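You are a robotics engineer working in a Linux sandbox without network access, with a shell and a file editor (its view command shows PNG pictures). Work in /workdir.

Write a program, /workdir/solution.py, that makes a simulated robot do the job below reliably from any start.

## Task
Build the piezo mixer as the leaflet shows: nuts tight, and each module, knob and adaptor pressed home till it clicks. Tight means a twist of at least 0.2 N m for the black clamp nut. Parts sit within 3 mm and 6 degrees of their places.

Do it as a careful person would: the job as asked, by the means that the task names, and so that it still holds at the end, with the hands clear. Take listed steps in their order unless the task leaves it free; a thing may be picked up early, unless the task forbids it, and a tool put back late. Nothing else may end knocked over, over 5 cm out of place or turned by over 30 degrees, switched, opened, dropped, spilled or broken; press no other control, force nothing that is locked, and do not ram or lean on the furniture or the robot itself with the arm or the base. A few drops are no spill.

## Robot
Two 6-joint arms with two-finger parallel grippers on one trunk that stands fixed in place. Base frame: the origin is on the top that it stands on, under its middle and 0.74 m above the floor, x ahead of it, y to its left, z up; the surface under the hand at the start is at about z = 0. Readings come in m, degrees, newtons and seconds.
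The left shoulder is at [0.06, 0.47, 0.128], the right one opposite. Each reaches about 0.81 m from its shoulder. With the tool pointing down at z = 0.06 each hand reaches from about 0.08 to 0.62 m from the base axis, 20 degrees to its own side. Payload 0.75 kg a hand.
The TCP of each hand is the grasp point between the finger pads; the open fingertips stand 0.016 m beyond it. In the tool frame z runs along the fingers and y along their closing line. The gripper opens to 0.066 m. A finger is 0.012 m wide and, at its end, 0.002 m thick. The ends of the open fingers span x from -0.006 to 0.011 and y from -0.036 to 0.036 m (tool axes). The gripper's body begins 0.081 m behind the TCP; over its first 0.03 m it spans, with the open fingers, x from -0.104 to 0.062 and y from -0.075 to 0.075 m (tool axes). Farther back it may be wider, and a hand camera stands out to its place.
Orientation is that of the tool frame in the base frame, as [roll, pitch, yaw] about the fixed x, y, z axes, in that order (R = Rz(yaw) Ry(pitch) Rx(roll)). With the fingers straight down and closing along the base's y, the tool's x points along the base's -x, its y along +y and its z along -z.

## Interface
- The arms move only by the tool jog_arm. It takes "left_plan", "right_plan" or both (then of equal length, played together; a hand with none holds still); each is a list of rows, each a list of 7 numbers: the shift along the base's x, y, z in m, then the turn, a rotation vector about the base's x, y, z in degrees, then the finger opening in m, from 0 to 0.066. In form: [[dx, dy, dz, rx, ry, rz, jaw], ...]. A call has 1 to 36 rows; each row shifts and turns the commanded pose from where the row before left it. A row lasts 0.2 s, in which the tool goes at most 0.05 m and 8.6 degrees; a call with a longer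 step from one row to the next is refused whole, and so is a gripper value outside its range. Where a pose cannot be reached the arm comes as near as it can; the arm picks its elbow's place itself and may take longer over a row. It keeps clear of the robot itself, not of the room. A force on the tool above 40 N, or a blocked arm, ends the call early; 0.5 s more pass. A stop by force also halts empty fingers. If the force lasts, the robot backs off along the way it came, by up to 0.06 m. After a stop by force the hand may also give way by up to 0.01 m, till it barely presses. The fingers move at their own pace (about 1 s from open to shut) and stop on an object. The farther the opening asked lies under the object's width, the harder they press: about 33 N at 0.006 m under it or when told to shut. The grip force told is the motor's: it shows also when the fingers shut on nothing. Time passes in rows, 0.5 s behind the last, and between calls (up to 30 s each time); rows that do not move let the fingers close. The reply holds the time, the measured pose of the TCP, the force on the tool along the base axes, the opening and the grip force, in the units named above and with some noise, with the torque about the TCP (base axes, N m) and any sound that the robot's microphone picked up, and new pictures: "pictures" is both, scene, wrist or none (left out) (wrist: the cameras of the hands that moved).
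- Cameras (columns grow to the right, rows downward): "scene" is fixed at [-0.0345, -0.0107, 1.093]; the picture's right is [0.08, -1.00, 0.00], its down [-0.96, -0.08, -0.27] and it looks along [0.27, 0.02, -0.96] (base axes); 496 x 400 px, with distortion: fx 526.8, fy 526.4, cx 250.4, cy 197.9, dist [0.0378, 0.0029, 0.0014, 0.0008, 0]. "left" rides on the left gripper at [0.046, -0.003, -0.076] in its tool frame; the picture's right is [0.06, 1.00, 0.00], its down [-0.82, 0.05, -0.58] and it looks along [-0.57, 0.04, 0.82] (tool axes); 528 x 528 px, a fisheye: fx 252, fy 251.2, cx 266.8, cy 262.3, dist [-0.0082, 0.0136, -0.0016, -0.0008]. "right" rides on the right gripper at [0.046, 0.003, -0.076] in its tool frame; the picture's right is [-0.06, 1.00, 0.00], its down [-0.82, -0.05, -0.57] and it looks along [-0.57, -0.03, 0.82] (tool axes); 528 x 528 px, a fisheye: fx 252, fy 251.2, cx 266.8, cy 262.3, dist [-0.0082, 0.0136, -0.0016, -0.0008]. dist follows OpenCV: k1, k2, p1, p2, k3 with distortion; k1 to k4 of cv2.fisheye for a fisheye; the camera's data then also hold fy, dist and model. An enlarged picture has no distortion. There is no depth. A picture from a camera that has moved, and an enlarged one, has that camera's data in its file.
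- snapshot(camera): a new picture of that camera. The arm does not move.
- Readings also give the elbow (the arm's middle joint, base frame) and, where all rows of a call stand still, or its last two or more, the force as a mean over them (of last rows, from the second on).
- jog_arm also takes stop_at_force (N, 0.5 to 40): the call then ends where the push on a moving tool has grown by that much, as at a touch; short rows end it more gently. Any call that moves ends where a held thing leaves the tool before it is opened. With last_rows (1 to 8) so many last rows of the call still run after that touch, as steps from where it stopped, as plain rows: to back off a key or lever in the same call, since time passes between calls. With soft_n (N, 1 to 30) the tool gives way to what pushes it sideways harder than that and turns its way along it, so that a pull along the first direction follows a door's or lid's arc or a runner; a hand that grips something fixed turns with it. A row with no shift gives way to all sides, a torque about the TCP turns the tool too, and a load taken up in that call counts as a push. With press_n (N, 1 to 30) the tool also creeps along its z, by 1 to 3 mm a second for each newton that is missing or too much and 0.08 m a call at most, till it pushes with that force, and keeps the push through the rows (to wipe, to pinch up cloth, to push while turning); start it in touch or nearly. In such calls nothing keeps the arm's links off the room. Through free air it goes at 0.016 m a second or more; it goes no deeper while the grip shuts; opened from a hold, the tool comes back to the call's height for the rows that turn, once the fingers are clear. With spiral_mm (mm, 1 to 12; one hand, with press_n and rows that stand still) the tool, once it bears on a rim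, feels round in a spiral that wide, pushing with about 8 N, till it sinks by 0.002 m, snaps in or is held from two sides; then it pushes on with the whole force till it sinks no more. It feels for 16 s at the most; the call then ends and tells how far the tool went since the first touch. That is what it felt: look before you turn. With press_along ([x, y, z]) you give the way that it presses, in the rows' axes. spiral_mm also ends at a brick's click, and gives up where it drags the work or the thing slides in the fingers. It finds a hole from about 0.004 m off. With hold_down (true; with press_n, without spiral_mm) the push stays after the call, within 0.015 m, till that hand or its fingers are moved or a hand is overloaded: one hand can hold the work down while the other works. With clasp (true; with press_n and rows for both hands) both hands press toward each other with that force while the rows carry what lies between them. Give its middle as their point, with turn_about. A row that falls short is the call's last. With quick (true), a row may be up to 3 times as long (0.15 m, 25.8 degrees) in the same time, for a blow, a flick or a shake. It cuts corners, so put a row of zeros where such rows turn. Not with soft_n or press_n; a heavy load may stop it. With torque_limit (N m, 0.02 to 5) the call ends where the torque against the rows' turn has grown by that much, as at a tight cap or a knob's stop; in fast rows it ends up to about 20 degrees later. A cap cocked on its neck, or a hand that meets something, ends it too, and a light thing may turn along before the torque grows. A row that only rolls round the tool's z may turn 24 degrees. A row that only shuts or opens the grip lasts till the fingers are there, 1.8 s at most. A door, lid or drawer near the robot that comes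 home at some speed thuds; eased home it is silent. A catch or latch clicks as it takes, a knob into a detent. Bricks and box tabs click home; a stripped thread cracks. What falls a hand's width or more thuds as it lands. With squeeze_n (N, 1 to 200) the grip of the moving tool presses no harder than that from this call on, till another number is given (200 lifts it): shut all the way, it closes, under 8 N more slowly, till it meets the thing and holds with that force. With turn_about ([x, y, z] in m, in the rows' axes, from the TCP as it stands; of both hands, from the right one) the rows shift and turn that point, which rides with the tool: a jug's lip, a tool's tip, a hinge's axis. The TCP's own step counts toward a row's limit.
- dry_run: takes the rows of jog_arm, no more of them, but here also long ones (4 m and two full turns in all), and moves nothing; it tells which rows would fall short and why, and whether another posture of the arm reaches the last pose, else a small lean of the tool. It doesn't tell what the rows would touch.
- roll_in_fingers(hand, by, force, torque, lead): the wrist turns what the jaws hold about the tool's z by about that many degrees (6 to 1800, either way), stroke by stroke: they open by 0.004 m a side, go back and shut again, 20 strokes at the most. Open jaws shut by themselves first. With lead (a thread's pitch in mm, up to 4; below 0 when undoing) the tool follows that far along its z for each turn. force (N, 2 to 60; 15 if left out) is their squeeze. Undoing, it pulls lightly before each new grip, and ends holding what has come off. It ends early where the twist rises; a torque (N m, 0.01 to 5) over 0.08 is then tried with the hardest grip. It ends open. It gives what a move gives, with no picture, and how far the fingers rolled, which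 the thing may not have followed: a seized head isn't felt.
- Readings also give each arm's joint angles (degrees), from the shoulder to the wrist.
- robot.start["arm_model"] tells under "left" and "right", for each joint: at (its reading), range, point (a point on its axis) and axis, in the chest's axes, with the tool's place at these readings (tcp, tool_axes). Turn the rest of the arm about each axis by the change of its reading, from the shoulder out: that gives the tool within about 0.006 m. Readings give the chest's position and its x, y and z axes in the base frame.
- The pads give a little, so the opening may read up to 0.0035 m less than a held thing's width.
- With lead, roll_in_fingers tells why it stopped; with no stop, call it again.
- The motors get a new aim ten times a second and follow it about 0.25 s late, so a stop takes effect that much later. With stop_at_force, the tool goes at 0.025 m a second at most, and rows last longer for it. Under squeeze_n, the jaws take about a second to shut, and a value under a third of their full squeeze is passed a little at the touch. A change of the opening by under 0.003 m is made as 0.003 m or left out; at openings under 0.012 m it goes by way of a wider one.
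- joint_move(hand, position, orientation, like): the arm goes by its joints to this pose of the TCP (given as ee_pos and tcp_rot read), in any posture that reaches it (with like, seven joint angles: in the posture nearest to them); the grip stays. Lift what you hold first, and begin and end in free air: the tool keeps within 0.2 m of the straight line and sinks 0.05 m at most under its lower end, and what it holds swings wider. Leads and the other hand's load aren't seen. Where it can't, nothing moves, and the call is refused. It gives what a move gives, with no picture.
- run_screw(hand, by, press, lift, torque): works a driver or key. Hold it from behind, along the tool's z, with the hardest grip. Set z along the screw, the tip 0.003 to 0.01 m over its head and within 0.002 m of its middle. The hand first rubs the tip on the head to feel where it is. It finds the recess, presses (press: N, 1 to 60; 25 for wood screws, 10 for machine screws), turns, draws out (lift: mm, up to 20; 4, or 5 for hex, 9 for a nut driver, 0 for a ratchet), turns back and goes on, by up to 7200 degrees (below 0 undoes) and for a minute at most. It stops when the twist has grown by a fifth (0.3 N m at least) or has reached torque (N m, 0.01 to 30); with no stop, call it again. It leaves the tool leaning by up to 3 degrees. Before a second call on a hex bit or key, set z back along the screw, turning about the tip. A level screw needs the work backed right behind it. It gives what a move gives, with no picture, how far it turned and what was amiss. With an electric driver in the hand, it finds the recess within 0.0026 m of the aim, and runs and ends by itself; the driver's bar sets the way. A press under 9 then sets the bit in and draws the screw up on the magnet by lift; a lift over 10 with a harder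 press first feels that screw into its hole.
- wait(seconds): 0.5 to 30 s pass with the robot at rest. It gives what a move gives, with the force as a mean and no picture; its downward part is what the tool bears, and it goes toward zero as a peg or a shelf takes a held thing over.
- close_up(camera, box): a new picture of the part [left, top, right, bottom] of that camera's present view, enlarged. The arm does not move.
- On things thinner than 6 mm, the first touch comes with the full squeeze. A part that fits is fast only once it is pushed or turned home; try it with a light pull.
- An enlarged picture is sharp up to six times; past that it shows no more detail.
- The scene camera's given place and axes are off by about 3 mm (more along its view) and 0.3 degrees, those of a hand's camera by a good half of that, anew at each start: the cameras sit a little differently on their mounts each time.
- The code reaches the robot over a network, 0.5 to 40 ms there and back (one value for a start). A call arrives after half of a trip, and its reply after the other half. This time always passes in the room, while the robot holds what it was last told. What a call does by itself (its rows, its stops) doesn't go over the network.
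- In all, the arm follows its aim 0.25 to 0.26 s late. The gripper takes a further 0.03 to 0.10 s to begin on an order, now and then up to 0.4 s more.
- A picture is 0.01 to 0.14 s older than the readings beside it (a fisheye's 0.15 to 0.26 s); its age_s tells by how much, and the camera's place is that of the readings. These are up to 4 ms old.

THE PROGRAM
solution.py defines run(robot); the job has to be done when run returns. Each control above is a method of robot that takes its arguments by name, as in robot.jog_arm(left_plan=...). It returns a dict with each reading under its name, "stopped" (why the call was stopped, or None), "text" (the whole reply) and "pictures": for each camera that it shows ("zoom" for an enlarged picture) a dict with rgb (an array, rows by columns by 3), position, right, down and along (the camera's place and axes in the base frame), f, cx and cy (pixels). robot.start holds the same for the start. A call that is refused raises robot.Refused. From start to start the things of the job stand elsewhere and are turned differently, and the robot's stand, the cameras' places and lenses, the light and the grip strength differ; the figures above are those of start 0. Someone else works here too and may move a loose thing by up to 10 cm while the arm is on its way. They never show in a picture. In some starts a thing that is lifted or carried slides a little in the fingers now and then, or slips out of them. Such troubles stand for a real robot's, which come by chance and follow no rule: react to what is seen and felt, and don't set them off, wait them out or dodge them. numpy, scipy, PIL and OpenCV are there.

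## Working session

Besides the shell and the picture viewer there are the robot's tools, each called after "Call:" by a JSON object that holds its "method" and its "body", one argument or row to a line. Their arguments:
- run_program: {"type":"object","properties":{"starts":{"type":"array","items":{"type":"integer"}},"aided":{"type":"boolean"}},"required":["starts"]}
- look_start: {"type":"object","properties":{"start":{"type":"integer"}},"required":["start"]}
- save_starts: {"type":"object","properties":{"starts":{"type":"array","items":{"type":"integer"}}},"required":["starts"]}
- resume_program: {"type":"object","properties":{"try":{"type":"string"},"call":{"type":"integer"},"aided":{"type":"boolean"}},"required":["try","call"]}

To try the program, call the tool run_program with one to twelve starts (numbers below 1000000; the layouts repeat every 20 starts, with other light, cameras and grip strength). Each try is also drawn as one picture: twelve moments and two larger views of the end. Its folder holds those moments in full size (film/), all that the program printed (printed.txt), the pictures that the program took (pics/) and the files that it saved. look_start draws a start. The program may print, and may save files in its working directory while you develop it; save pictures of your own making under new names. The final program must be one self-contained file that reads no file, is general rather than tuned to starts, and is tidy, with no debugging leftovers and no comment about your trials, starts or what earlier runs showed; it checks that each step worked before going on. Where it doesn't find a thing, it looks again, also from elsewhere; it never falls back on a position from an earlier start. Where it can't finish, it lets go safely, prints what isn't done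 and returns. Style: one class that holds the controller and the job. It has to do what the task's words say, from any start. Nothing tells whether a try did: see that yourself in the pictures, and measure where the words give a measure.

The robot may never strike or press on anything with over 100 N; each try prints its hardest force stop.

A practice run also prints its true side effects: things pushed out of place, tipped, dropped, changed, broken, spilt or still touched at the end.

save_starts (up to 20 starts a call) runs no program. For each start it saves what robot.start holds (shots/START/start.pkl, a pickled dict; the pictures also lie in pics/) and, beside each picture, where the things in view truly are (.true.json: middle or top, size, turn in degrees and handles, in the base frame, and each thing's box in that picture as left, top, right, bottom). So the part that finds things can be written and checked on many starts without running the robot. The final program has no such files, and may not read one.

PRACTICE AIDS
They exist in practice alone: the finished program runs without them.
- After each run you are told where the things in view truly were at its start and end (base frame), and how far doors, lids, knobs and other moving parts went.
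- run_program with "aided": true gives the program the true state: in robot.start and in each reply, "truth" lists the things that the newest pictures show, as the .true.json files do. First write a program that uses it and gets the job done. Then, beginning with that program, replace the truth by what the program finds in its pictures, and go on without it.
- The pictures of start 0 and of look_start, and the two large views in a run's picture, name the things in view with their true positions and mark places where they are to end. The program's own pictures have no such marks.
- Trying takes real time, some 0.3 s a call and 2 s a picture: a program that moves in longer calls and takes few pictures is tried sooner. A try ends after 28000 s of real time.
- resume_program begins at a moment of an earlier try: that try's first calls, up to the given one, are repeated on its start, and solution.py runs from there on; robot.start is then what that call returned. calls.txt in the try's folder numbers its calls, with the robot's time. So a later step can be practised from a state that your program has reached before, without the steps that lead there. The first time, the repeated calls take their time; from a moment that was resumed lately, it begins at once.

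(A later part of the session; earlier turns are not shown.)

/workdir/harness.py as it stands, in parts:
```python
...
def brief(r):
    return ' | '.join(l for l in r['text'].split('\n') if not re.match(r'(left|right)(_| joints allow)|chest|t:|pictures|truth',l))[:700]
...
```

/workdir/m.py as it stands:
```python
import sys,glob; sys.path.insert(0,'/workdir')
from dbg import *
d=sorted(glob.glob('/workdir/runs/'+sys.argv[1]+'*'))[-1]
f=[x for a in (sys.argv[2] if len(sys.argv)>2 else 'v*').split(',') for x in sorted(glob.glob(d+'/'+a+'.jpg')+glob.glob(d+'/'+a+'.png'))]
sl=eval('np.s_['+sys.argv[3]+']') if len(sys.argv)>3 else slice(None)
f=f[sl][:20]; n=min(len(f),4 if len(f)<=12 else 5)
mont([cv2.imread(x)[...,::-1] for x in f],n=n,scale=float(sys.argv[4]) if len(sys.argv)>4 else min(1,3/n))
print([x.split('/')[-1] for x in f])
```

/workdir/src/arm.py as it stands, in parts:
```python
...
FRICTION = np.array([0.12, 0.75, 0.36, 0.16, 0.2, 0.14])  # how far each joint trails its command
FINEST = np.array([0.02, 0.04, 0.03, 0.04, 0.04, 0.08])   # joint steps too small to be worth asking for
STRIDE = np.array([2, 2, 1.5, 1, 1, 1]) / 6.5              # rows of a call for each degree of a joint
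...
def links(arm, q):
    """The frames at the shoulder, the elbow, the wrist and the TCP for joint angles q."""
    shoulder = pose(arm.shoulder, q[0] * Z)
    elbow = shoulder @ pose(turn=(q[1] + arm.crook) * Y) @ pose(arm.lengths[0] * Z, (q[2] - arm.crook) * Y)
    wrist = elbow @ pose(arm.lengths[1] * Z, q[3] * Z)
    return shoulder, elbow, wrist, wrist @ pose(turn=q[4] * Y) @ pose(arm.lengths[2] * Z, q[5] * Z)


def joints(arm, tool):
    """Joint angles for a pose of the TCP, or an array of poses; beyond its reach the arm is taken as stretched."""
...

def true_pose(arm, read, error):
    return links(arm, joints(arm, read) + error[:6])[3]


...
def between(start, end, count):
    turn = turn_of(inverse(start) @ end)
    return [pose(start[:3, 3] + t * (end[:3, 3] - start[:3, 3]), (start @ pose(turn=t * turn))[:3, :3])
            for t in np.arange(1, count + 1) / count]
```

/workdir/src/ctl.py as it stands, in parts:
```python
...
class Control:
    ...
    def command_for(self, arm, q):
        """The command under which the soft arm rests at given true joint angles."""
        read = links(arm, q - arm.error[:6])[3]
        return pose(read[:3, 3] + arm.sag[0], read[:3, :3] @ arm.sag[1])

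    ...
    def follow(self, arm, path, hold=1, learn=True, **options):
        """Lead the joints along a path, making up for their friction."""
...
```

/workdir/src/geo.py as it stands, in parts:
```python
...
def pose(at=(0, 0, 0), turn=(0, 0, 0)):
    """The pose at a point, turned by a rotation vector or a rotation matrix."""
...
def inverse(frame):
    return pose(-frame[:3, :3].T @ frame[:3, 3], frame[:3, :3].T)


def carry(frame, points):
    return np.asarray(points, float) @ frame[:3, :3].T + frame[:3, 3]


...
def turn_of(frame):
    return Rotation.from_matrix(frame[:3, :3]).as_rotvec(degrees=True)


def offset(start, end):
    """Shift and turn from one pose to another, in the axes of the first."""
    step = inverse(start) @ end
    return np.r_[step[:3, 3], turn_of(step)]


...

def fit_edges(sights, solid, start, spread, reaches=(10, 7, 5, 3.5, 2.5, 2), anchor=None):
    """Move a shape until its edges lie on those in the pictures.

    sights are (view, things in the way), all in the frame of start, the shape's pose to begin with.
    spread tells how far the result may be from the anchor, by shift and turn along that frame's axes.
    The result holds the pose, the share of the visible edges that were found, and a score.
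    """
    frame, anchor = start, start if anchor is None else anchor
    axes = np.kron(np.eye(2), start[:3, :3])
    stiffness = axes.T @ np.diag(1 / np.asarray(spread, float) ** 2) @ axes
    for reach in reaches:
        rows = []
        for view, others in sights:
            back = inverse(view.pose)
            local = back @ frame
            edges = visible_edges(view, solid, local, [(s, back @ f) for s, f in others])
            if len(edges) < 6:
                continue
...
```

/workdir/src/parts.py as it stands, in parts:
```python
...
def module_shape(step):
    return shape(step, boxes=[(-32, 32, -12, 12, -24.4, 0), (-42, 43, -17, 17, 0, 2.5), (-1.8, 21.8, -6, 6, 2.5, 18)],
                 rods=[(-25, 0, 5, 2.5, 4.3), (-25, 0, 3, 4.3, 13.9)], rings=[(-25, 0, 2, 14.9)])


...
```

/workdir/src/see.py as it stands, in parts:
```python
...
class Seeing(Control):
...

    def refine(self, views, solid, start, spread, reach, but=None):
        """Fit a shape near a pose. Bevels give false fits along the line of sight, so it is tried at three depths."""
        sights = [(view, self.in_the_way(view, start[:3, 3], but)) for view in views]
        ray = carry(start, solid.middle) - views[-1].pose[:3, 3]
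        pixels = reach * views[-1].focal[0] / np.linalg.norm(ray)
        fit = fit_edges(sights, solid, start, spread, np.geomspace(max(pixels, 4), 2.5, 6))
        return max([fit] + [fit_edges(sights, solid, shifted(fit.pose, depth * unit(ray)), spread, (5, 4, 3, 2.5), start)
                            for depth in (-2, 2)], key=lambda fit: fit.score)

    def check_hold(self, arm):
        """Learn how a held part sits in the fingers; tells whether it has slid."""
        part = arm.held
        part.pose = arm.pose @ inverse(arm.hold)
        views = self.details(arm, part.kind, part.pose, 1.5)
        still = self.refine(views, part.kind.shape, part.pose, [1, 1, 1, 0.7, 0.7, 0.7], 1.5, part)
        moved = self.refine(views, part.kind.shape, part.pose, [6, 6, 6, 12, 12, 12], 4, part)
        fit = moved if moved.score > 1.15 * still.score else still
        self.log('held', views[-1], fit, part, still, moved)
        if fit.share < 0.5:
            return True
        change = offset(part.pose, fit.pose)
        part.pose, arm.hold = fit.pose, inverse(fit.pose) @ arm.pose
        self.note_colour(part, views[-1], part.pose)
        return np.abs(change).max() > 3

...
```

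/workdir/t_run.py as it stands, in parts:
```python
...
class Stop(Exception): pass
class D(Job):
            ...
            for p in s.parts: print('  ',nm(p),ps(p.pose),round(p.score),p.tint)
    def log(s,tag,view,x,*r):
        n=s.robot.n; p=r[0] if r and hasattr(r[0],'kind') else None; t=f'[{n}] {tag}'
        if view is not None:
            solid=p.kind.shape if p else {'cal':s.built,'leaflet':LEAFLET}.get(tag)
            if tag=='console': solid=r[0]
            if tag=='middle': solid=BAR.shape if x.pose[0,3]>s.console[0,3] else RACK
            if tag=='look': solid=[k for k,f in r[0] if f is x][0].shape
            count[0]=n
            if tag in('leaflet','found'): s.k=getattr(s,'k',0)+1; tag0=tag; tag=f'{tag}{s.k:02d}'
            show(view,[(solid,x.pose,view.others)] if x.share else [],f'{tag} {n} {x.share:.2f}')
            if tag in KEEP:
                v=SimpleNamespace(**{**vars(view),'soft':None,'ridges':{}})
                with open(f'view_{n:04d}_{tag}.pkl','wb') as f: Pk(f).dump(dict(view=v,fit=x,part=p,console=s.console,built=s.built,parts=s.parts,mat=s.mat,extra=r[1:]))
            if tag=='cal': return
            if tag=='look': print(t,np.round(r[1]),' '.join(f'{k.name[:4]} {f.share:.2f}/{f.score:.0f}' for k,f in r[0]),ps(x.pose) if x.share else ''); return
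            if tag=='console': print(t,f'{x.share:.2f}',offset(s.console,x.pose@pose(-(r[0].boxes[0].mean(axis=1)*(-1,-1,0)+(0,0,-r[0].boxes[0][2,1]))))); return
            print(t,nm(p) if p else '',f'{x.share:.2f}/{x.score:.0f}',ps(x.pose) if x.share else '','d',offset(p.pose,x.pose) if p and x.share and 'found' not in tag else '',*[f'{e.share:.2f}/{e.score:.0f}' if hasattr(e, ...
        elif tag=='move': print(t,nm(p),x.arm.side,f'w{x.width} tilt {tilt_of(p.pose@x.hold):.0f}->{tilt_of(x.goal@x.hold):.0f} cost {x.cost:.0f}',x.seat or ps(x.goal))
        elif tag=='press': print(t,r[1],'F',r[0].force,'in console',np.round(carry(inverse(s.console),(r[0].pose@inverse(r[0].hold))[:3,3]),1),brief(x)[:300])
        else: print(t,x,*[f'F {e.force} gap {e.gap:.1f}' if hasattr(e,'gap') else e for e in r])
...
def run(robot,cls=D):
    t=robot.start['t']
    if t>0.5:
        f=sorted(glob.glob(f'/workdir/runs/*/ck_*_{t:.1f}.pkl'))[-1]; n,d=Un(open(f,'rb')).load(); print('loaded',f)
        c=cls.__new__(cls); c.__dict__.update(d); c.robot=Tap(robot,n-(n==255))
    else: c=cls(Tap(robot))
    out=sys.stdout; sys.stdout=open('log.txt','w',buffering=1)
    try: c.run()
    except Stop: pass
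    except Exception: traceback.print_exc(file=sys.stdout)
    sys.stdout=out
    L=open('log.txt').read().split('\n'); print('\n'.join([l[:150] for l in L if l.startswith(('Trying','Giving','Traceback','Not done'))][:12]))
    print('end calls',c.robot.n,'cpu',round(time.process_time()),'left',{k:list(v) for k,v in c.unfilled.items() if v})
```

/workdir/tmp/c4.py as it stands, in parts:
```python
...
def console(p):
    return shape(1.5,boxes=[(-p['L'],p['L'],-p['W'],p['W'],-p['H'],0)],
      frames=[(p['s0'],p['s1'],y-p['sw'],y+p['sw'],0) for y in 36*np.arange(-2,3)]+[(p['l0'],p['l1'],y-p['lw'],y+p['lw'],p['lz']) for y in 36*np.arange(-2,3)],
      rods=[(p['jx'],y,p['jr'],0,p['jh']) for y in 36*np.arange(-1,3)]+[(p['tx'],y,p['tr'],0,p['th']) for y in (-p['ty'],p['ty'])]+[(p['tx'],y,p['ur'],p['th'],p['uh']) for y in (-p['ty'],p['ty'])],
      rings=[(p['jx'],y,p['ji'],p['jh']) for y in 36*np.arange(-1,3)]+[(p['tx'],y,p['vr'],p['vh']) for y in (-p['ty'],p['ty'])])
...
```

```bash
cd /workdir; cut -c1-330 runs/024_start4/log.txt
```

```text
[254] move yellow module right w23.6 tilt 0->0 cost 12 yellow
[260] near yellow module 0.69/113 [ 371.  -207.7   34.2] tilt 0 yaw -4 d [-0.93 -1.48  0.42  0.39 -0.09 -0.05]
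[262] at [-0.79 -0.58 -0.6  -0.   -0.23  0.07] F [1.  0.6 0.8] gap 38.0
[263] shut [-0.48 -0.52 -0.71 -0.01 -0.12 -0.03] F [-1.5  0.6  1. ] gap 23.2
[265] held yellow module 0.66/97 [ 372.3 -206.2   78.2] tilt 1 yaw -4 d [-0.84  0.77 -0.05 -0.26  0.16  0.18] 0.66/97 0.66/100
== checkpoint 264 t=738 cpu=2
[265] move yellow module right w23.6 tilt 0->0 cost 12 yellow
[268] held yellow module 0.70/119 [348.9  -5.9  82.7] tilt 1 yaw 1 d [-0.2  -0.31  0.6  -0.09 -0.17  0.03] 0.70/119 0.70/120
[269] console 0.93 [-0.55 -0.11  1.47  0.02 -0.01  0.01]
[275] held yellow module 0.68/120 [346.1  -6.1  78.7] tilt 0 yaw 0 d [-0.35 -0.37 -0.5  -0.15 -0.36 -0.16] 0.68/120 0.69/120
[276] console 0.91 [-0.11 -0.37 -0.15 -0.06 -0.03  0.  ]
[282] over [ 1.14  0.84  3.73 -0.08  0.55  0.16] F [ 1.4  0.7 -1. ] gap 23.2
[283] in [-0.52  0.21  2.46  0.04 -0.05  0.16] F [3.6 6.2 1.3] gap 23.2
[284] deep [-0.19  0.88 -0.05  0.14 -0.05  0.06] F [-1.2 -1.6 -3.3] gap 23.2
[285] jog_arm {'press_n': 25, 'press_along': [0, 0, -1], 'soft_n': 2} heard: snap
[285] press 25 F [ -6.5 -11.8  18.2] in console [19.1 36.8  0. ] heard: snap
[285] home [-0.93  0.8   0.04  0.83 -0.35  0.26] F [ -6.5 -11.8  18.2] gap 23.2
[286] press 2 F [4.2 6.  9.5] in console [19.1 36.4  0.1] 
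[289] console 0.88 [ 0.65  0.53  0.08  0.06 -0.01 -0.02]
[290] seated yellow module 0.73/121 [347.4  -5.9  46.4] tilt 0 yaw 0 d [ 1.39 -0.11  0.32 -0.91 -0.16 -0.21] [-0.19 -0.19  0.26 -0.23 -0.29  0.06]
== checkpoint 288 t=777 cpu=3
[290] move blue module right w23.6 tilt 1->0 cost 12 blue
[294] near blue module 0.66/104 [ 370.4 -272.2   33.6] tilt 1 yaw 1 d [ 0.57  0.08  0.46  1.2   0.15 -0.06]
[296] at [ 0.57 -0.19 -0.34 -0.04  0.13  0.17] F [-3.4 -1.9 -1.3] gap 37.2
[297] shut [ 0.36 -0.5  -0.35  0.06  0.14  0.17] F [-0.5 -0.1 -0.1] gap 23.2
[299] held blue module 0.69/108 [ 371.  -273.1   79.6] tilt 1 yaw 1 d [-0.75  0.06 -0.54 -1.09  0.    0.07] 0.69/108 0.68/108
== checkpoint 298 t=799 cpu=5
[299] move blue module right w23.6 tilt 0->1 cost 12 blue
[301] held blue module 0.60/69 [347.5 -76.4  96. ] tilt 0 yaw 0 d [-0.02 -0.02  0.52  0.21 -0.01 -0.09] 0.60/69 0.57/65
[302] console 0.91 [-1.27 -0.74 -0.65 -0.03  0.01  0.08]
[309] held blue module 0.67/99 [346.1 -79.5  77.3] tilt 0 yaw 0 d [ 0.03  0.04 -0.27 -0.02 -0.29 -0.08] 0.67/99 0.68/110
[310] console 0.86 [-0.12  0.11 -0.06  0.03 -0.01 -0.  ]
[315] over [-0.11 -0.32  0.09 -0.03  0.02  0.11] F [-0.6 -1.3 -0.9] gap 23.2
[316] in [ 0.15  0.89  1.19 -0.15 -0.1   0.01] F [-0.6 -2.2 -0.7] gap 23.2
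[317] deep [-0.19  0.4  -2.54  0.05 -0.2   0.04] F [2.2 3.6 2.5] gap 23.2
[318] jog_arm {'press_n': 25, 'press_along': [0, 0, -1], 'soft_n': 2} heard: snap
[318] press 25 F [-7.2 -7.2 25.1] in console [ 19.7 -34.4  -1.6] heard: snap
[318] home [-0.25  1.55 -1.61  1.59 -0.96  0.31] F [-7.2 -7.2 25.1] gap 23.2
[319] press 2 F [ 1.   2.5 -0.8] in console [ 19.9 -34.7  -1.9] 
[322] console 0.87 [-0.06 -0.08 -0.04 -0.02  0.    0.02]
[323] seated blue module 0.75/132 [346.5 -78.1  44.8] tilt 1 yaw 0 d [ 0.19 -1.04  1.41 -1.69  0.24 -0.32] [ 0.09  0.33 -0.53  0.11 -0.83 -0.02]
== checkpoint 321 t=835 cpu=5
[323] move green module left w23.6 tilt 14->15 cost 17 green
[329] near green module 0.83/240 [371.9 193.5  36.4] tilt 0 yaw 3 d [ 1.48 -0.95  0.99 -0.47 -0.39  0.09]
[332] at [-0.37 -0.12 -1.2  -0.11 -0.23 -0.11] F [ 0.3 -0.6  0. ] gap 38.0
[333] shut [-0.27 -0.11 -1.22 -0.11 -0.23 -0.11] F [ 1.5 -1.3  0.9] gap 23.2
[335] held green module 0.82/211 [373.1 193.   80.3] tilt 1 yaw 3 d [-0.01  0.02 -0.23 -0.13  0.1   0.01] 0.82/211 0.82/211
== checkpoint 334 t=867 cpu=7
[335] move green module left w23.6 tilt 15->15 cost 16 green
[338] held green module 0.84/234 [347.3 -40.8  83.8] tilt 1 yaw 0 d [-0.23  0.39 -0.14  0.29 -0.11 -0.02] 0.84/234 0.84/233
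[339] console 0.79 [ 2.19  0.97 -0.31  0.09 -0.03 -0.04]
[342] held green module 0.84/236 [348.2 -42.3  76.5] tilt 0 yaw 0 d [-0.05 -0.15  0.12  0.12 -0.11 -0.04] 0.84/236 0.85/239
[343] console 0.80 [-0.18 -0.16 -0.19 -0.02  0.    0.04]
[349] over [-0.43  0.51 -1.31 -0.1  -0.05  0.08] F [ 0.8 -0.6 -0.1] gap 23.2
[350] in [ 0.85 -0.49  0.61 -0.    0.05  0.1 ] F [ 0.4  0.1 -0.2] gap 23.2
[351] deep [-0.26  0.06 -2.56 -0.1  -0.44 -0.16] F [-0.7  1.   0.5] gap 23.2
[352] press 25 F [-5.   9.7 22.1] in console [21.4 -2.2  5.7] 
[352] home [ 1.36 -2.17  5.65 -1.98 -0.81  0.56] F [-5.   9.7 22.1] gap 23.2
[353] press 2 F [ 1.  -2.3  2.2] in console [21.2 -2.1  3.7] 
[356] console 0.84 [ 0.12  0.29  0.18  0.05 -0.08  0.04]
[357] seated green module 0.58/66 [348.4 -42.5  48.3] tilt 2 yaw 1 d [-1.01  1.21 -0.18  3.96  0.55 -0.23] [ 0.05 -1.16  3.22  1.95 -0.35  0.4 ]
== checkpoint 355 t=902 cpu=8
[357] move white module left w23.6 tilt 0->0 cost 24 [101.7  67.3  24.8] tilt 0 yaw 0
[360] near white module 0.77/179 [371.7 128.6  35.8] tilt 0 yaw 5 d [ 0.08  0.93  0.12 -0.13  0.26 -0.02]
[363] at [ 0.13 -0.86  1.83  0.04  0.2   0.17] F [-2.2  3.  -1.2] gap 37.2
[364] shut [ 0.13 -0.76  1.83  0.04  0.2   0.17] F [ 0.5 -0.1  1.2] gap 23.2
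[366] held white module 0.77/149 [370.7 128.1  77. ] tilt 1 yaw 4 d [-0.47 -0.29 -0.18 -0.28  0.36 -0.11] 0.77/149 0.78/158
== checkpoint 365 t=920 cpu=9
[366] move white module left w23.6 tilt 2->1 cost 24 [101.7  67.3  24.8] tilt 0 yaw 0
[368] held white module 0.64/78 [103.   68.8  83.5] tilt 4 yaw 0 d [-0.96  0.76 -0.02 -3.04 -0.26  0.02] 0.64/78 0.64/74
== checkpoint 367 t=928 cpu=9
[368] move white module left w23.6 tilt 2->4 cost 24 [101.7  67.3  24.8] tilt 0 yaw 0
[370] held white module 0.66/68 [99.5 68.2 76. ] tilt 0 yaw -0 d [-0.11  0.16  1.15 -0.52 -0.01 -0.02] 0.66/68 0.65/72
[372] down [ 1.36 -0.8   8.08 -0.64 -0.22 -0.13] F [-0.1  1.9 12.2] gap 23.2
== checkpoint 374 t=938 cpu=9
[374] move white module right w23.6 tilt 1->0 cost 12 white
[380] near white module 0.64/89 [104.2  69.5  29.6] tilt 1 yaw -1 d [ 1.05  3.08 -3.2   1.08 -0.03 -0.53]
[385] at [ 1.38  0.24 -3.8  -0.15 -0.14  0.23] F [-1.5 -4.8 -1.3] gap 37.2
[386] shut [ 0.36 -0.23 -3.91 -0.04 -0.43  0.22] F [0.7 5.7 1.9] gap 23.2
[388] held white module 0.59/69 [104.1  73.1  77.8] tilt 0 yaw -1 d [-0.66  1.23 -0.01  0.09  0.29  0.28] 0.59/69 0.59/67
== checkpoint 387 t=976 cpu=10
[388] move white module right w23.6 tilt 1->1 cost 12 white
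[391] held white module 0.64/71 [ 348.  -113.2  104. ] tilt 8 yaw -3 d [ 0.14 -1.31 -0.3   3.59 -7.64 -2.9 ] 0.53/46 0.64/71
== checkpoint 390 t=986 cpu=11
[391] move white module right w23.6 tilt 2->8 cost 13 white
[393] held white module 0.67/81 [ 349.2 -114.9  101.1] tilt 5 yaw 0 d [ 0.61 -0.5   2.35  4.39 -1.38  0.06] 0.62/64 0.67/81
== checkpoint 392 t=989 cpu=11
[393] move white module right w23.6 tilt 8->11 cost 17 white
[395] held white module 0.66/79 [ 348.4 -114.6   92.5] tilt 4 yaw 1 d [-0.61  0.05 -2.21 -3.8   2.19  0.73] 0.55/46 0.66/79
== checkpoint 394 t=991 cpu=12
[395] move white module right w23.6 tilt 12->7 cost 13 white
[397] held white module 0.63/97 [ 347.9 -111.7   84.4] tilt 7 yaw 1 d [-0.67  0.28 -3.65 -5.48  2.58  0.57] 0.66/80 0.63/97
== checkpoint 396 t=994 cpu=12
[397] move white module right w23.6 tilt 8->4 cost 12 white
[399] held white module 0.68/112 [ 349.1 -111.8   93.2] tilt 4 yaw 1 d [ 0.07  0.85 -2.01  0.63  4.31  1.4 ] 0.64/97 0.68/112
== checkpoint 398 t=996 cpu=12
[399] move white module right w23.6 tilt 4->1 cost 12 white
[401] held white module 0.69/121 [ 349.5 -114.    94.8] tilt 0 yaw 1 d [ 0.02 -0.05 -0.41 -0.07 -0.15 -0.07] 0.69/121 0.68/118
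[402] console 0.75 [-2.   -1.09 -0.71  0.11 -0.08  0.03]
[409] held white module 0.70/126 [ 346.7 -115.2   75.7] tilt 0 yaw 0 d [-0.28 -0.05 -0.01  0.07 -0.1   0.07] 0.70/126 0.70/128
[410] console 0.73 [-0.52 -0.06 -0.08  0.05 -0.09  0.03]
[414] over [-0.01  0.22  0.5  -0.09 -0.01 -0.15] F [-0.1 -0.4 -0.7] gap 23.2
[415] in [-0.11 -0.15 -1.54  0.1  -0.12 -0.12] F [ 1.7  1.9 -0.2] gap 23.2
[416] deep [-0.02  0.7  -4.29  0.29 -0.23 -0.2 ] F [-5.4 -3.7 -0.8] gap 23.2
[417] press 25 F [-6.1 -6.4 19.6] in console [ 21.4 -67.9   3.3] 
[417] home [ 1.45  4.06  3.35  1.81 -1.33  0.2 ] F [-6.1 -6.4 19.6] gap 23.6
[418] press 2 F [3.5 4.4 8.8] in console [ 21.1 -68.7   3.7] 
[421] console 0.73 [ 0.17  0.47  1.01  0.12  0.02 -0.01]
[422] seated white module 0.55/60 [ 347.6 -112.6   51.2] tilt 1 yaw 0 d [ 0.34 -1.32  3.59 -1.03  1.75 -0.49] [ 1.19  1.44  6.43  0.07  1.03 -0.28]
== checkpoint 420 t=1025 cpu=13
[422] move red module left w23.6 tilt 40->39 cost 27 [204.5 182.3  33.8] tilt 0 yaw 60
[428] near red module 0.66/96 [426.2 319.4  17.6] tilt 78 yaw 171 d [ 0.47  0.74  0.06  0.47 -0.39  0.08]
[432] at [-1.79 -0.02 -1.65  0.    0.1  -0.35] F [ 1.1 -0.4 -0.8] gap 37.2
[433] shut [-2.08 -0.25 -1.38  0.16 -0.   -0.27] F [ 1.7 -0.8  0.6] gap 23.2
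[435] held red module 0.79/97 [427.7 319.2  65.2] tilt 78 yaw 169 d [ 0.31  0.42 -1.59  0.05  1.76  0.23] 0.75/82 0.79/97
== checkpoint 434 t=1061 cpu=14
[435] move red module left w23.6 tilt 39->39 cost 25 [204.5 182.3  33.8] tilt 0 yaw 60
[438] held red module 0.83/121 [206.4 183.4  91.6] tilt 5 yaw 62 d [ 0.4   0.    0.32  4.09 -0.71  0.58] 0.78/98 0.83/121
== checkpoint 437 t=1071 cpu=14
[438] move red module left w23.6 tilt 40->35 cost 25 [204.4 182.4  33.8] tilt 0 yaw 30
[440] held red module 0.87/129 [203.9 181.6  83.2] tilt 1 yaw 30 d [-0.12 -0.58 -0.18 -0.31  0.21  0.  ] 0.87/129 0.87/134
[442] down [ 0.42  0.7   1.54  0.36  0.   -0.53] F [ 1.8 -1.   7.4] gap 23.2
== checkpoint 444 t=1082 cpu=15
[444] move red module left w23.6 tilt 0->1 cost 12 red
[447] near red module 0.72/127 [204.  183.8  35.4] tilt 0 yaw 29 d [-0.05  0.67  0.06 -0.81  0.01 -0.28]
[449] at [ 0.22  0.42 -1.    0.2  -0.03 -0.16] F [-1.3  2.2 -1.5] gap 37.2
[450] shut [-0.02  0.52 -1.08  0.09 -0.13 -0.16] F [ 1.  -1.2  1.3] gap 23.2
[452] held red module 0.69/112 [204.  185.   83.6] tilt 1 yaw 29 d [-0.24 -0.59 -0.18  0.72  0.07 -0.08] 0.69/112 0.72/123
== checkpoint 451 t=1097 cpu=15
[452] move red module left w23.6 tilt 0->0 cost 12 red
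[455] held red module 0.74/138 [345.4  27.1  92.1] tilt 1 yaw 1 d [-0.11  0.04 -0.29  0.05  0.04  0.01] 0.74/138 0.77/152
[456] console 0.69 [ 2.23  0.2  -1.22 -0.27 -0.01 -0.07]
[463] held red module 0.73/130 [346.8  31.9  78.9] tilt 0 yaw 0 d [ 0.85  0.33  1.18 -0.17  0.15  0.04] 0.73/130 0.74/133
[464] console 0.75 [ 0.55 -0.07  0.08 -0.06  0.08  0.01]
[470] over [ 0.18 -0.9   1.43 -0.05 -0.13  0.21] F [-2.7  6.  -2. ] gap 23.2
[471] in [ 1.12 -0.18 -1.05 -0.04  0.1  -0.27] F [-3.5  5.5 -1.8] gap 23.2
[472] deep [ 0.56  0.2  -4.36 -0.07 -0.02  0.1 ] F [0.  3.6 1.2] gap 23.2
[473] jog_arm {'press_n': 25, 'press_along': [0, 0, -1], 'soft_n': 2} heard: snap
[473] press 25 F [-5.8  7.2 23.5] in console [21.  70.7  0.8] heard: snap
[473] home [ 1.02 -1.3   0.8  -1.23 -1.07  0.23] F [-5.8  7.2 23.5] gap 23.2
[474] press 2 F [ 3.6 -3.8  4.9] in console [20.8 70.9  0.6] 
[477] console 0.76 [-0.13  0.1   0.97 -0.09  0.12 -0.03]
[478] seated red module 0.77/142 [348.1  29.9  45.4] tilt 1 yaw 1 d [-1.02  0.91  0.46  2.57  0.56  0.16] [-0.18 -0.3   0.24  1.13 -0.64  0.48]
```

```bash
cd /workdir; python m.py 024 'v0260*,v0265*,v0275*,v0290*,v0335*,v0368*,v0370*,v0380*,v0388*,v0391*,v0393*,v0395*,v0401*,v0428*,v0435*,v0438*' : 0.75
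```

```text
['v0260_near.jpg', 'v0265_held.jpg', 'v0275_held.jpg', 'v0290_seated.jpg', 'v0335_held.jpg', 'v0368_held.jpg', 'v0370_held.jpg', 'v0380_near.jpg', 'v0388_held.jpg', 'v0391_held.jpg', 'v0393_held.jpg', 'v0395_held.jpg', 'v0401_held.jpg', 'v0428_near.jpg', 'v0435_held.jpg', 'v0438_held.jpg']
```

View /workdir/tmp/m.png

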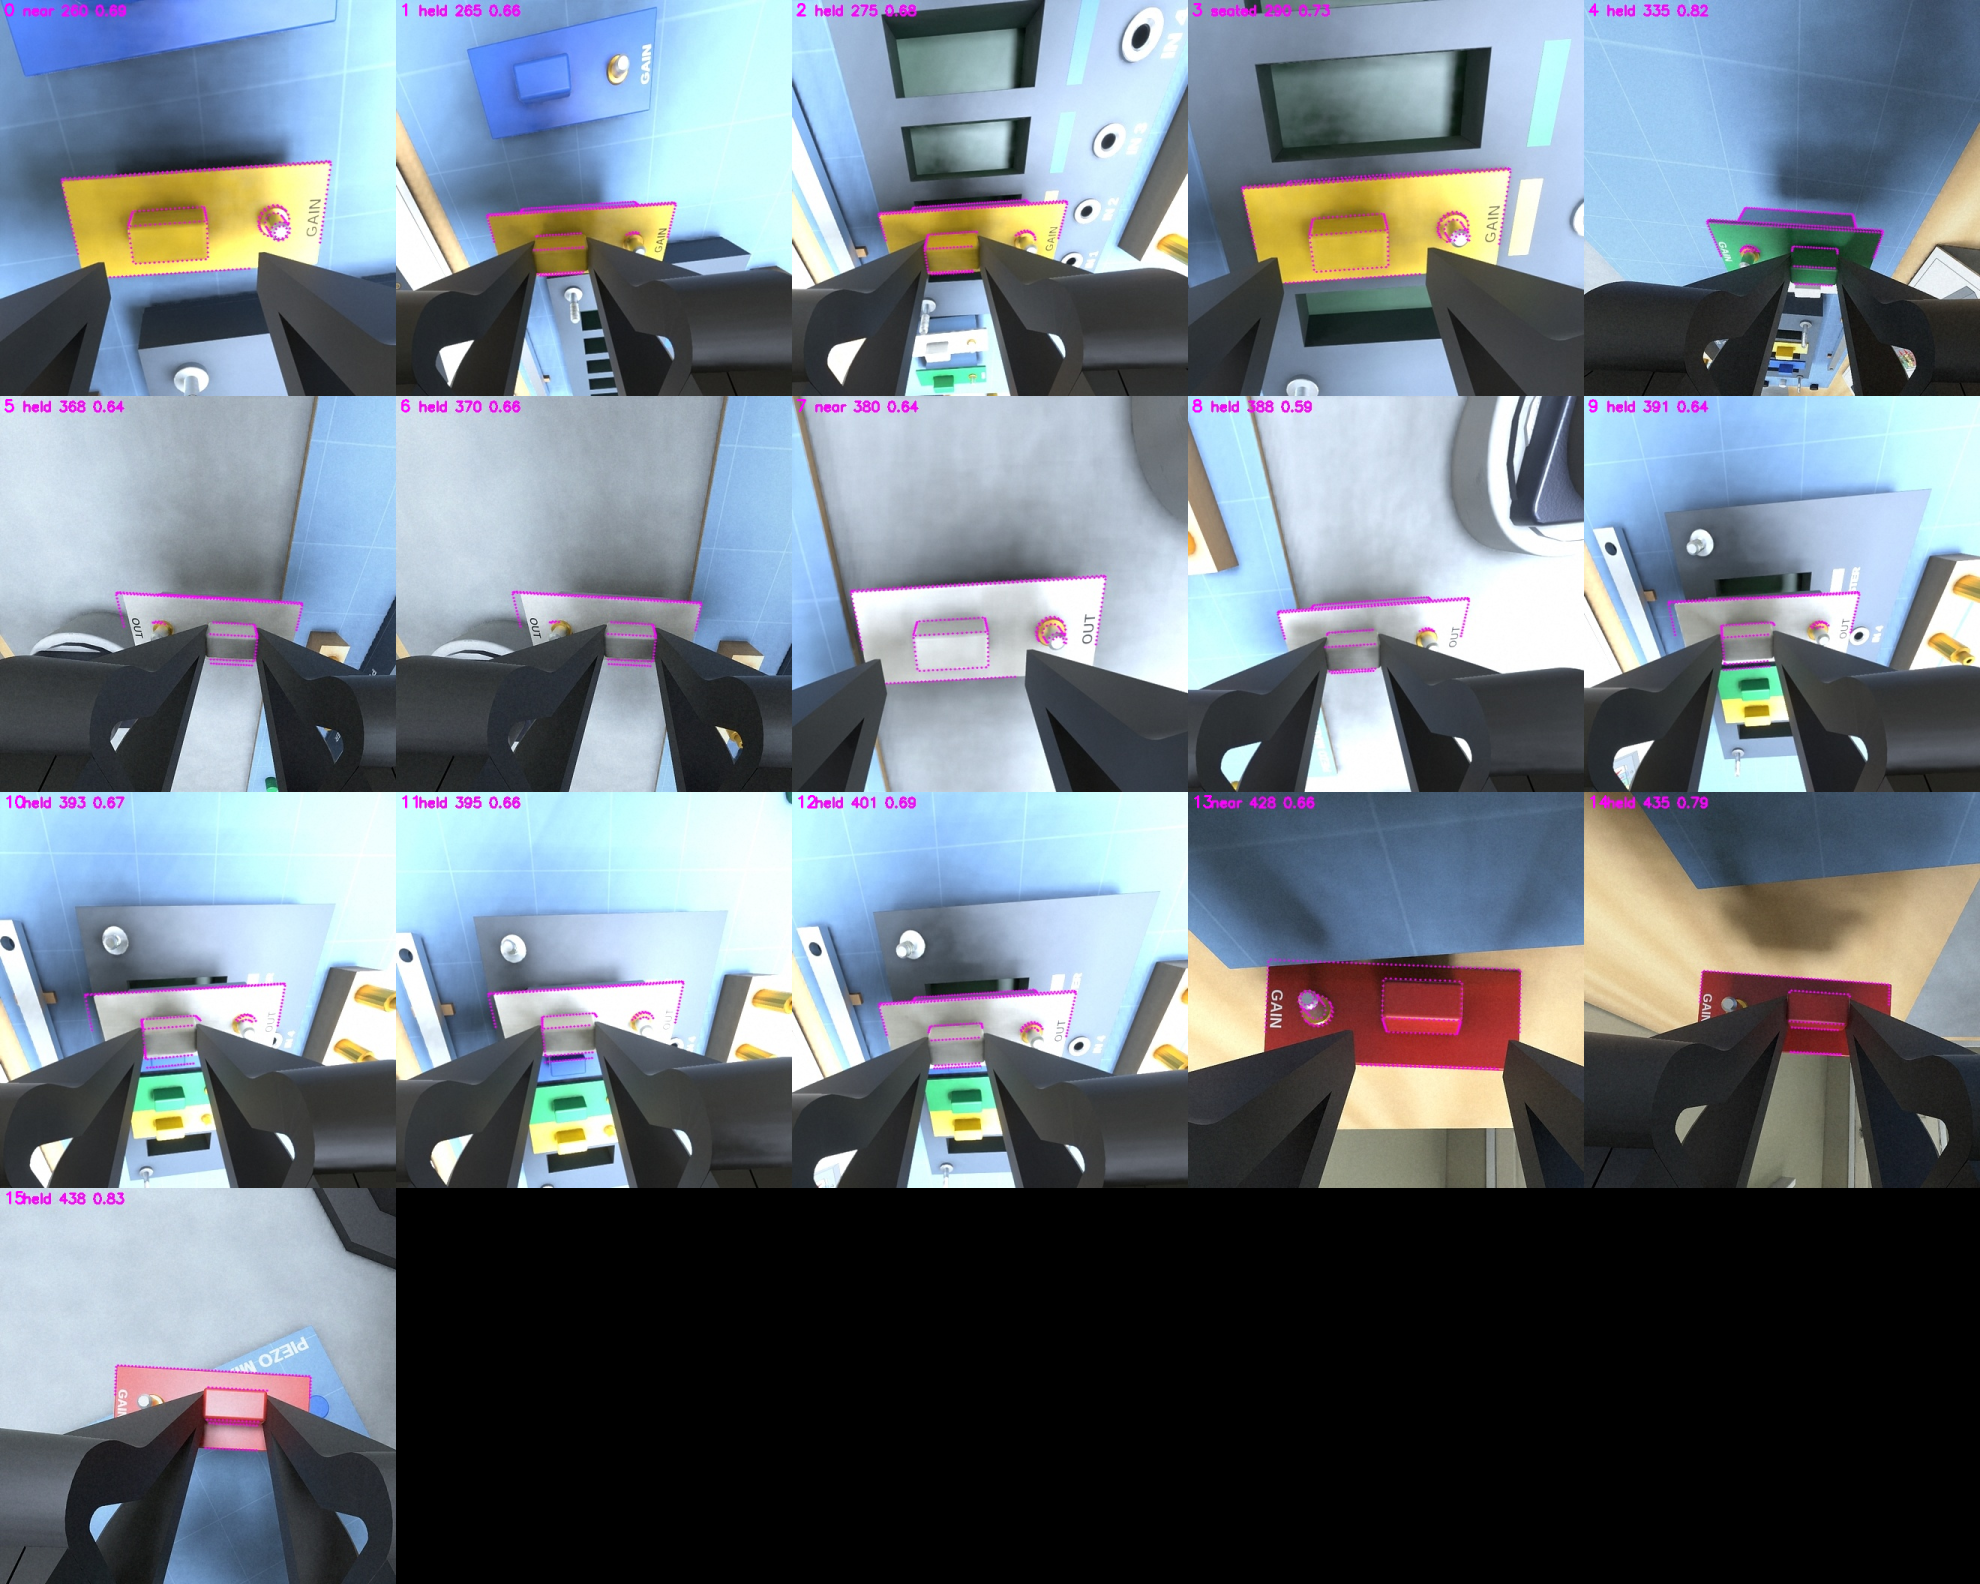

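```bash
cd /workdir; python - <<'E'
a=open('src/geo.py').read()
a=a.replace("reaches=(10, 7, 5, 3.5, 2.5, 2), anchor=None):","reaches=(10, 7, 5, 3.5, 2.5, 2), anchor=None, axes=np.eye(4)):")
a=a.replace("by shift and turn along that frame's axes.","by shift and turn along the axes of a pose.")
a=a.replace("    axes = np.kron(np.eye(2), start[:3, :3])\n","    axes = np.kron(np.eye(2), axes[:3, :3].T @ start[:3, :3])\n")
open('src/geo.py','w').write(a)
a=open('src/see.py').read()
a=a.replace("def refine(self, views, solid, start, spread, reach, but=None):","def refine(self, views, solid, start, spread, reach, but=None, axes=np.eye(4)):")
a=a.replace("np.geomspace(max(pixels, 4), 2.5, 6))","np.geomspace(max(pixels, 4), 2.5, 6), start, axes)").replace("(5, 4, 3, 2.5), start)","(5, 4, 3, 2.5), start, axes)")
a=a.replace("[1, 1, 1, 0.7, 0.7, 0.7], 1.5, part)","[1, 0.5, 1, 0.4, 1, 0.4], 1.5, part, arm.pose)").replace("[6, 6, 6, 12, 12, 12], 4, part)","[6, 0.5, 6, 0.5, 12, 0.5], 4, part, arm.pose)").replace("part.pose, 1.5)","part.pose, 1.25)")
open('src/see.py','w').write(a)
a=open('src/parts.py').read()
a=a.replace("rings=[(-25, 0, 2, 14.9)])","frames=[(-30, 30, -10, 10, -26.4)],\n                 rings=[(-25, 0, 2, 14.9)])")
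open('src/parts.py','w').write(a)
a=open('src/arm.py').read()
a=a.replace("FINEST =","STIFFNESS = np.radians([43, 265, 227, 10.4, 37, 10.4])    # N m for each degree that a joint trails\nFINEST =",1)
a=a.replace('''def true_pose(''','''def leverage(arm, q, point):
    """The joints' torques (N m) for each newton along x, y and z at a point that rides with the tool."""
    local = carry(inverse(links(arm, q)[3]), point)
    return np.array([carry(links(arm, q + nudge)[3], local) - point for nudge in 0.01 * np.eye(6)]) / np.radians(10)


def true_pose(''')
open('src/arm.py','w').write(a)
a=open('t_run.py').read()
a=a.replace("    def log(s,tag","""    def follow(s,arm,path,**k):
        r0=joints(arm,arm.read); s.rec=None; q0=joints(arm,arm.pose)
        try: return super().follow(arm,path,**k)
        finally:
            with open('track.pkl','ab') as f: pickle.dump(dict(n=s.robot.n,side=arm.side,q0=q0,path=np.array(path),cmd=[joints(arm,a) for a in s.rec[-3:]],r0=r0,r1=joints(arm,arm.read),q1=joints(arm,arm.pose),F=arm.force,k=k,held=bool(arm.held),err=arm.error),f)
    def send(s,arm,aims,**k): s.rec=aims; return super().send(arm,aims,**k)
    def log(s,tag""")
open('t_run.py','w').write(a)
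E
cat > t_push.py <<'E'
from t_run import *
class P(D):
    def send_home(s,arm,name):
        seat=s.console@arm.held.kind.seats[name]
        def st(tag,r):
            q=joints(arm,arm.read); T=np.array(r[arm.side+'_torque']); 
            Jw=np.array([np.radians(turn_of(links(arm,q+n)[3]@inverse(links(arm,q)[3])))/np.radians(.01) for n in .01*np.eye(6)])
            tau=leverage(arm,q,arm.read[:3,3])@arm.force+Jw@T
            print(tag,'F',arm.force,'off',offset(seat,arm.pose@inverse(arm.hold)),'\n    dq',joints(arm,arm.aim)-q,'tau',tau,brief(r)[:80])
        st('start',s.send(arm,[arm.aim]*2))
        for F in (5,10,15,20,25,30,15,0):
            q=joints(arm,arm.pose); lev=leverage(arm,q,(arm.pose@inverse(arm.hold))[:3,3])@(-F*Z)
            goal=s.command_for(arm,q+lev/STIFFNESS)
            st(F,s.send(arm,between(arm.aim,goal,3)+[goal]*3))
        for d in (X,-X,Y,-Y):
            q=joints(arm,arm.pose); lev=leverage(arm,q,(arm.pose@inverse(arm.hold))[:3,3])@(-10*Z+5*d)
            goal=s.command_for(arm,q+lev/STIFFNESS)
            st(d,s.send(arm,between(arm.aim,goal,3)+[goal]*3))
        raise Stop()
E
cat > solution.py <<'E'
import sys; sys.path.insert(0,'/workdir')
import t_run,t_push
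def run(robot): t_run.run(robot,t_push.P)
E
python -c "import solution"
```

```text
(no output)
```

Call:
{"method": "resume_program", "body": {
  "try": "024_start4",
  "call": 334,
  "aided": true
}}

```text
start 4: the program crashed; ended at 867 s after 0 calls; force stops 0; side effects: mx green is still touched; picture: runs/025_start4/film.png
truly, at the start (base frame, m): locking bar middle [0.448, -0.04, 0.021], turned -90.0 degrees; red module middle [0.427, 0.324, 0.016], turned 80.0 degrees; yellow module middle [0.37, -0.205, 0.032], turned -94.0 degrees; green module middle [0.37, 0.195, 0.032], turned -88.0 degrees; blue module middle [0.371, -0.27, 0.032], turned -90.0 degrees; white module middle [0.37, 0.13, 0.032], turned -86.0 degrees; red gain knob middle [0.255, 0.356, 0.009], turned 178.0 degrees; yellow gain knob middle [0.31, 0.324, 0.009], turned -54.0 degrees; green gain knob middle [0.192, -0.232, 0.018], turned -42.0 degrees; blue gain knob middle [0.221, 0.262, 0.018], turned 10.0 degrees; white master knob middle [0.335, -0.313, 0.018], turned 120.0 degrees; gold jack adaptor middle [0.199, 0.026, 0.041], turned -88.0 degrees; gold jack adaptor middle [0.199, -0.018, 0.041], turned -89.0 degrees; gold jack adaptor middle [0.199, -0.062, 0.041], turned -91.0 degrees; gold jack adaptor middle [0.199, -0.106, 0.041], turned -91.0 degrees; black clamp nut middle [0.427, -0.344, 0.016], turned 58.0 degrees
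truly, at the end (base frame, m): locking bar middle [0.448, -0.04, 0.021], turned -90.0 degrees; red module middle [0.427, 0.324, 0.016], turned 80.0 degrees; yellow module middle [0.346, -0.004, 0.042], turned -90.0 degrees; green module middle [0.372, 0.194, 0.076], turned -87.0 degrees; blue module middle [0.345, -0.076, 0.042], turned -90.0 degrees; white module middle [0.371, 0.13, 0.032], turned -86.0 degrees; red gain knob middle [0.255, 0.356, 0.009], turned 178.0 degrees; yellow gain knob middle [0.31, 0.324, 0.009], turned -54.0 degrees; green gain knob middle [0.192, -0.232, 0.018], turned -42.0 degrees; blue gain knob middle [0.221, 0.262, 0.018], turned 10.0 degrees; white master knob middle [0.335, -0.313, 0.018], turned 120.0 degrees; gold jack adaptor middle [0.199, 0.026, 0.041], turned -88.0 degrees; gold jack adaptor middle [0.199, -0.018, 0.041], turned -89.0 degrees; gold jack adaptor middle [0.199, -0.062, 0.041], turned -91.0 degrees; gold jack adaptor middle [0.199, -0.106, 0.041], turned -91.0 degrees; black clamp nut middle [0.427, -0.344, 0.016], turned 59.0 degrees
Traceback (most recent call last):
  File "solution.py", line 3, in run
    def run(robot): t_run.run(robot,t_push.P)
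                    ~~~~~~~~~^^^^^^^^^^^^^^^^
  File "/workdir/t_run.py", line 70, in run
    f=sorted(glob.glob(f'/workdir/runs/*/ck_*_{t:.1f}.pkl'))[-1]; n,d=Un(open(f,'rb')).load(); print('loaded',f)
      ~~~~~~~~~~~~~~~~~~~~~~~~~~~~~~~~~~~~~~~~~~~~~~~~~~~~~~^^^^
IndexError: list index out of range
```

```bash
cd /workdir; cut -c1-330 runs/025_start4/log.txt
```

```text
cut: runs/025_start4/log.txt: No such file or directory
```

```bash
cd /workdir; ls runs/024_start4/ck*| tr '\n' ' '; python - <<'E'
a=open('t_run.py').read()
a=a.replace("f=sorted(glob.glob(f'/workdir/runs/*/ck_*_{t:.1f}.pkl'))[-1];","st=os.getcwd().split('_')[-1]; f=min(sorted(glob.glob(f'/workdir/runs/*_{st}/ck_*.pkl'))[::-1],key=lambda f:round(abs(float(f.split('_')[-1][:-4])-t)/2)); print(t);")
a=a.replace("n-(n==255)","n")
open('t_run.py','w').write(a)
E
```

```text
runs/024_start4/ck_264_738.3.pkl runs/024_start4/ck_288_776.6.pkl runs/024_start4/ck_298_799.4.pkl runs/024_start4/ck_321_835.3.pkl runs/024_start4/ck_334_866.9.pkl runs/024_start4/ck_355_902.5.pkl runs/024_start4/ck_365_919.9.pkl runs/024_start4/ck_367_928.1.pkl runs/024_start4/ck_374_938.0.pkl runs/024_start4/ck_387_975.6.pkl runs/024_start4/ck_390_985.6.pkl runs/024_start4/ck_392_988.8.pkl runs/024_start4/ck_394_991.4.pkl runs/024_start4/ck_396_993.7.pkl runs/024_start4/ck_398_996.4.pkl runs/024_start4/ck_420_1025.4.pkl runs/024_start4/ck_434_1060.8.pkl runs/024_start4/ck_437_1070.7.pkl runs/024_start4/ck_444_1082.0.pkl runs/024_start4/ck_451_1097.3.pkl 
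```

Call:
{"method": "resume_program", "body": {
  "try": "024_start4",
  "call": 334,
  "aided": true
}}

```text
start 4: the program crashed; ended at 867 s after 0 calls; force stops 0; side effects: mx green is still touched; picture: runs/026_start4/film.png
truly, at the start (base frame, m): locking bar middle [0.448, -0.04, 0.021], turned -90.0 degrees; red module middle [0.427, 0.324, 0.016], turned 80.0 degrees; yellow module middle [0.37, -0.205, 0.032], turned -94.0 degrees; green module middle [0.37, 0.195, 0.032], turned -88.0 degrees; blue module middle [0.371, -0.27, 0.032], turned -90.0 degrees; white module middle [0.37, 0.13, 0.032], turned -86.0 degrees; red gain knob middle [0.255, 0.356, 0.009], turned 178.0 degrees; yellow gain knob middle [0.31, 0.324, 0.009], turned -54.0 degrees; green gain knob middle [0.192, -0.232, 0.018], turned -42.0 degrees; blue gain knob middle [0.221, 0.262, 0.018], turned 10.0 degrees; white master knob middle [0.335, -0.313, 0.018], turned 120.0 degrees; gold jack adaptor middle [0.199, 0.026, 0.041], turned -88.0 degrees; gold jack adaptor middle [0.199, -0.018, 0.041], turned -89.0 degrees; gold jack adaptor middle [0.199, -0.062, 0.041], turned -91.0 degrees; gold jack adaptor middle [0.199, -0.106, 0.041], turned -91.0 degrees; black clamp nut middle [0.427, -0.344, 0.016], turned 58.0 degrees
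truly, at the end (base frame, m): locking bar middle [0.448, -0.04, 0.021], turned -90.0 degrees; red module middle [0.427, 0.324, 0.016], turned 80.0 degrees; yellow module middle [0.346, -0.004, 0.042], turned -90.0 degrees; green module middle [0.372, 0.194, 0.076], turned -87.0 degrees; blue module middle [0.345, -0.076, 0.042], turned -90.0 degrees; white module middle [0.371, 0.13, 0.032], turned -86.0 degrees; red gain knob middle [0.255, 0.356, 0.009], turned 178.0 degrees; yellow gain knob middle [0.31, 0.324, 0.009], turned -54.0 degrees; green gain knob middle [0.192, -0.232, 0.018], turned -42.0 degrees; blue gain knob middle [0.221, 0.262, 0.018], turned 10.0 degrees; white master knob middle [0.335, -0.313, 0.018], turned 120.0 degrees; gold jack adaptor middle [0.199, 0.026, 0.041], turned -88.0 degrees; gold jack adaptor middle [0.199, -0.018, 0.041], turned -89.0 degrees; gold jack adaptor middle [0.199, -0.062, 0.041], turned -91.0 degrees; gold jack adaptor middle [0.199, -0.106, 0.041], turned -91.0 degrees; black clamp nut middle [0.427, -0.344, 0.016], turned 59.0 degrees
Traceback (most recent call last):
  File "solution.py", line 3, in run
    def run(robot): t_run.run(robot,t_push.P)
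                    ~~~~~~~~~^^^^^^^^^^^^^^^^
  File "/workdir/t_run.py", line 70, in run
    st=os.getcwd().split('_')[-1]; f=min(sorted(glob.glob(f'/workdir/runs/*_{st}/ck_*.pkl'))[::-1],key=lambda f:round(abs(float(f.split('_')[-1][:-4])-t)/2)); print(t); n,d=Un(open(f,'rb')).load(); print('loaded',f)
                                     ~~~^^^^^^^^^^^^^^^^^^^^^^^^^^^^^^^^^^^^^^^^^^^^^^^^^^^^^^^^^^^^^^^^^^^^^^^^^^^^^^^^^^^^^^^^^^^^^^^^^^^^^^^^^^^^^^^^^^^^^
  File "/workdir/t_run.py", line 70, in <lambda>
    st=os.getcwd().split('_')[-1]; f=min(sorted(glob.glob(f'/workdir/runs/*_{st}/ck_*.pkl'))[::-1],key=lambda f:round(abs(float(f.split('_')[-1][:-4])-t)/2)); print(t); n,d=Un(open(f,'rb')).load(); print('loaded',f)
                                                                                                                          ~~~~~^^^^^^^^^^^^^^^^^^^^^^^
ValueError: could not convert string to float: 'nut'
```

```bash
cd /workdir; cut -c1-330 runs/026_start4/log.txt
```

```text
cut: runs/026_start4/log.txt: No such file or directory
```

```bash
cd /workdir; sed -i 's#/ck_\*.pkl#/ck_[0-9]*_*.pkl#' t_run.py; cd runs/026_start4; python -c "
import sys; sys.path.insert(0,'/workdir')
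import t_run,t_push
class R: start={'t':867.0}; Refused=Exception
t_run.run(R(),t_push.P)"; tail -3 log.txt
```

```text
867.0
loaded /workdir/runs/024_start4/ck_334_866.9.pkl
Traceback (most recent call last):
end calls 334 cpu 1 left {'module': ['red', 'green', 'white'], 'locking bar': ['only'], 'clamp nut': ['left', 'right'], 'knob': ['red', 'yellow', 'green', 'blue', 'white'], 'adaptor': ['IN 1', 'IN 2', 'IN 3', 'IN 4']}
  File "/workdir/harness.py", line 8, in __getattr__
    f=getattr(s._r,name)
AttributeError: 'R' object has no attribute 'jog_arm'
```

Call:
{"method": "resume_program", "body": {
  "try": "024_start4",
  "call": 334,
  "aided": true
}}

```text
start 4: the program ran to its end; ended at 913 s after 23 calls; force stops 0; side effects: mx green is still touched; picture: runs/027_start4/film.png
truly, at the start (base frame, m): locking bar middle [0.448, -0.04, 0.021], turned -90.0 degrees; red module middle [0.427, 0.324, 0.016], turned 80.0 degrees; yellow module middle [0.37, -0.205, 0.032], turned -94.0 degrees; green module middle [0.37, 0.195, 0.032], turned -88.0 degrees; blue module middle [0.371, -0.27, 0.032], turned -90.0 degrees; white module middle [0.37, 0.13, 0.032], turned -86.0 degrees; red gain knob middle [0.255, 0.356, 0.009], turned 178.0 degrees; yellow gain knob middle [0.31, 0.324, 0.009], turned -54.0 degrees; green gain knob middle [0.192, -0.232, 0.018], turned -42.0 degrees; blue gain knob middle [0.221, 0.262, 0.018], turned 10.0 degrees; white master knob middle [0.335, -0.313, 0.018], turned 120.0 degrees; gold jack adaptor middle [0.199, 0.026, 0.041], turned -88.0 degrees; gold jack adaptor middle [0.199, -0.018, 0.041], turned -89.0 degrees; gold jack adaptor middle [0.199, -0.062, 0.041], turned -91.0 degrees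; gold jack adaptor middle [0.199, -0.106, 0.041], turned -91.0 degrees; black clamp nut middle [0.427, -0.344, 0.016], turned 58.0 degrees
truly, at the end (base frame, m): locking bar middle [0.448, -0.04, 0.021], turned -90.0 degrees; red module middle [0.427, 0.324, 0.016], turned 80.0 degrees; yellow module middle [0.344, -0.003, 0.042], turned -90.0 degrees; green module middle [0.343, -0.038, 0.051], turned -90.0 degrees; blue module middle [0.344, -0.075, 0.042], turned -90.0 degrees; white module middle [0.37, 0.13, 0.032], turned -86.0 degrees; red gain knob middle [0.255, 0.356, 0.009], turned 178.0 degrees; green gain knob middle [0.192, -0.232, 0.018], turned -42.0 degrees; blue gain knob middle [0.221, 0.262, 0.018], turned 10.0 degrees; white master knob middle [0.335, -0.313, 0.018], turned 120.0 degrees; gold jack adaptor middle [0.199, 0.026, 0.041], turned -88.0 degrees; gold jack adaptor middle [0.199, -0.018, 0.041], turned -89.0 degrees; gold jack adaptor middle [0.199, -0.062, 0.041], turned -91.0 degrees; gold jack adaptor middle [0.199, -0.106, 0.041], turned -91.0 degrees; black clamp nut middle [0.427, -0.344, 0.016], turned 59.0 degrees; black clamp nut middle [0.279, -0.337, 0.016], turned -111.0 degrees
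867.0
loaded /workdir/runs/024_start4/ck_334_866.9.pkl

end calls 357 cpu 2 left {'module': ['red', 'green', 'white'], 'locking bar': ['only'], 'clamp nut': ['left', 'right'], 'knob': ['red', 'yellow', 'green', 'blue', 'white'], 'adaptor': ['IN 1', 'IN 2', 'IN 3', 'IN 4']}
```

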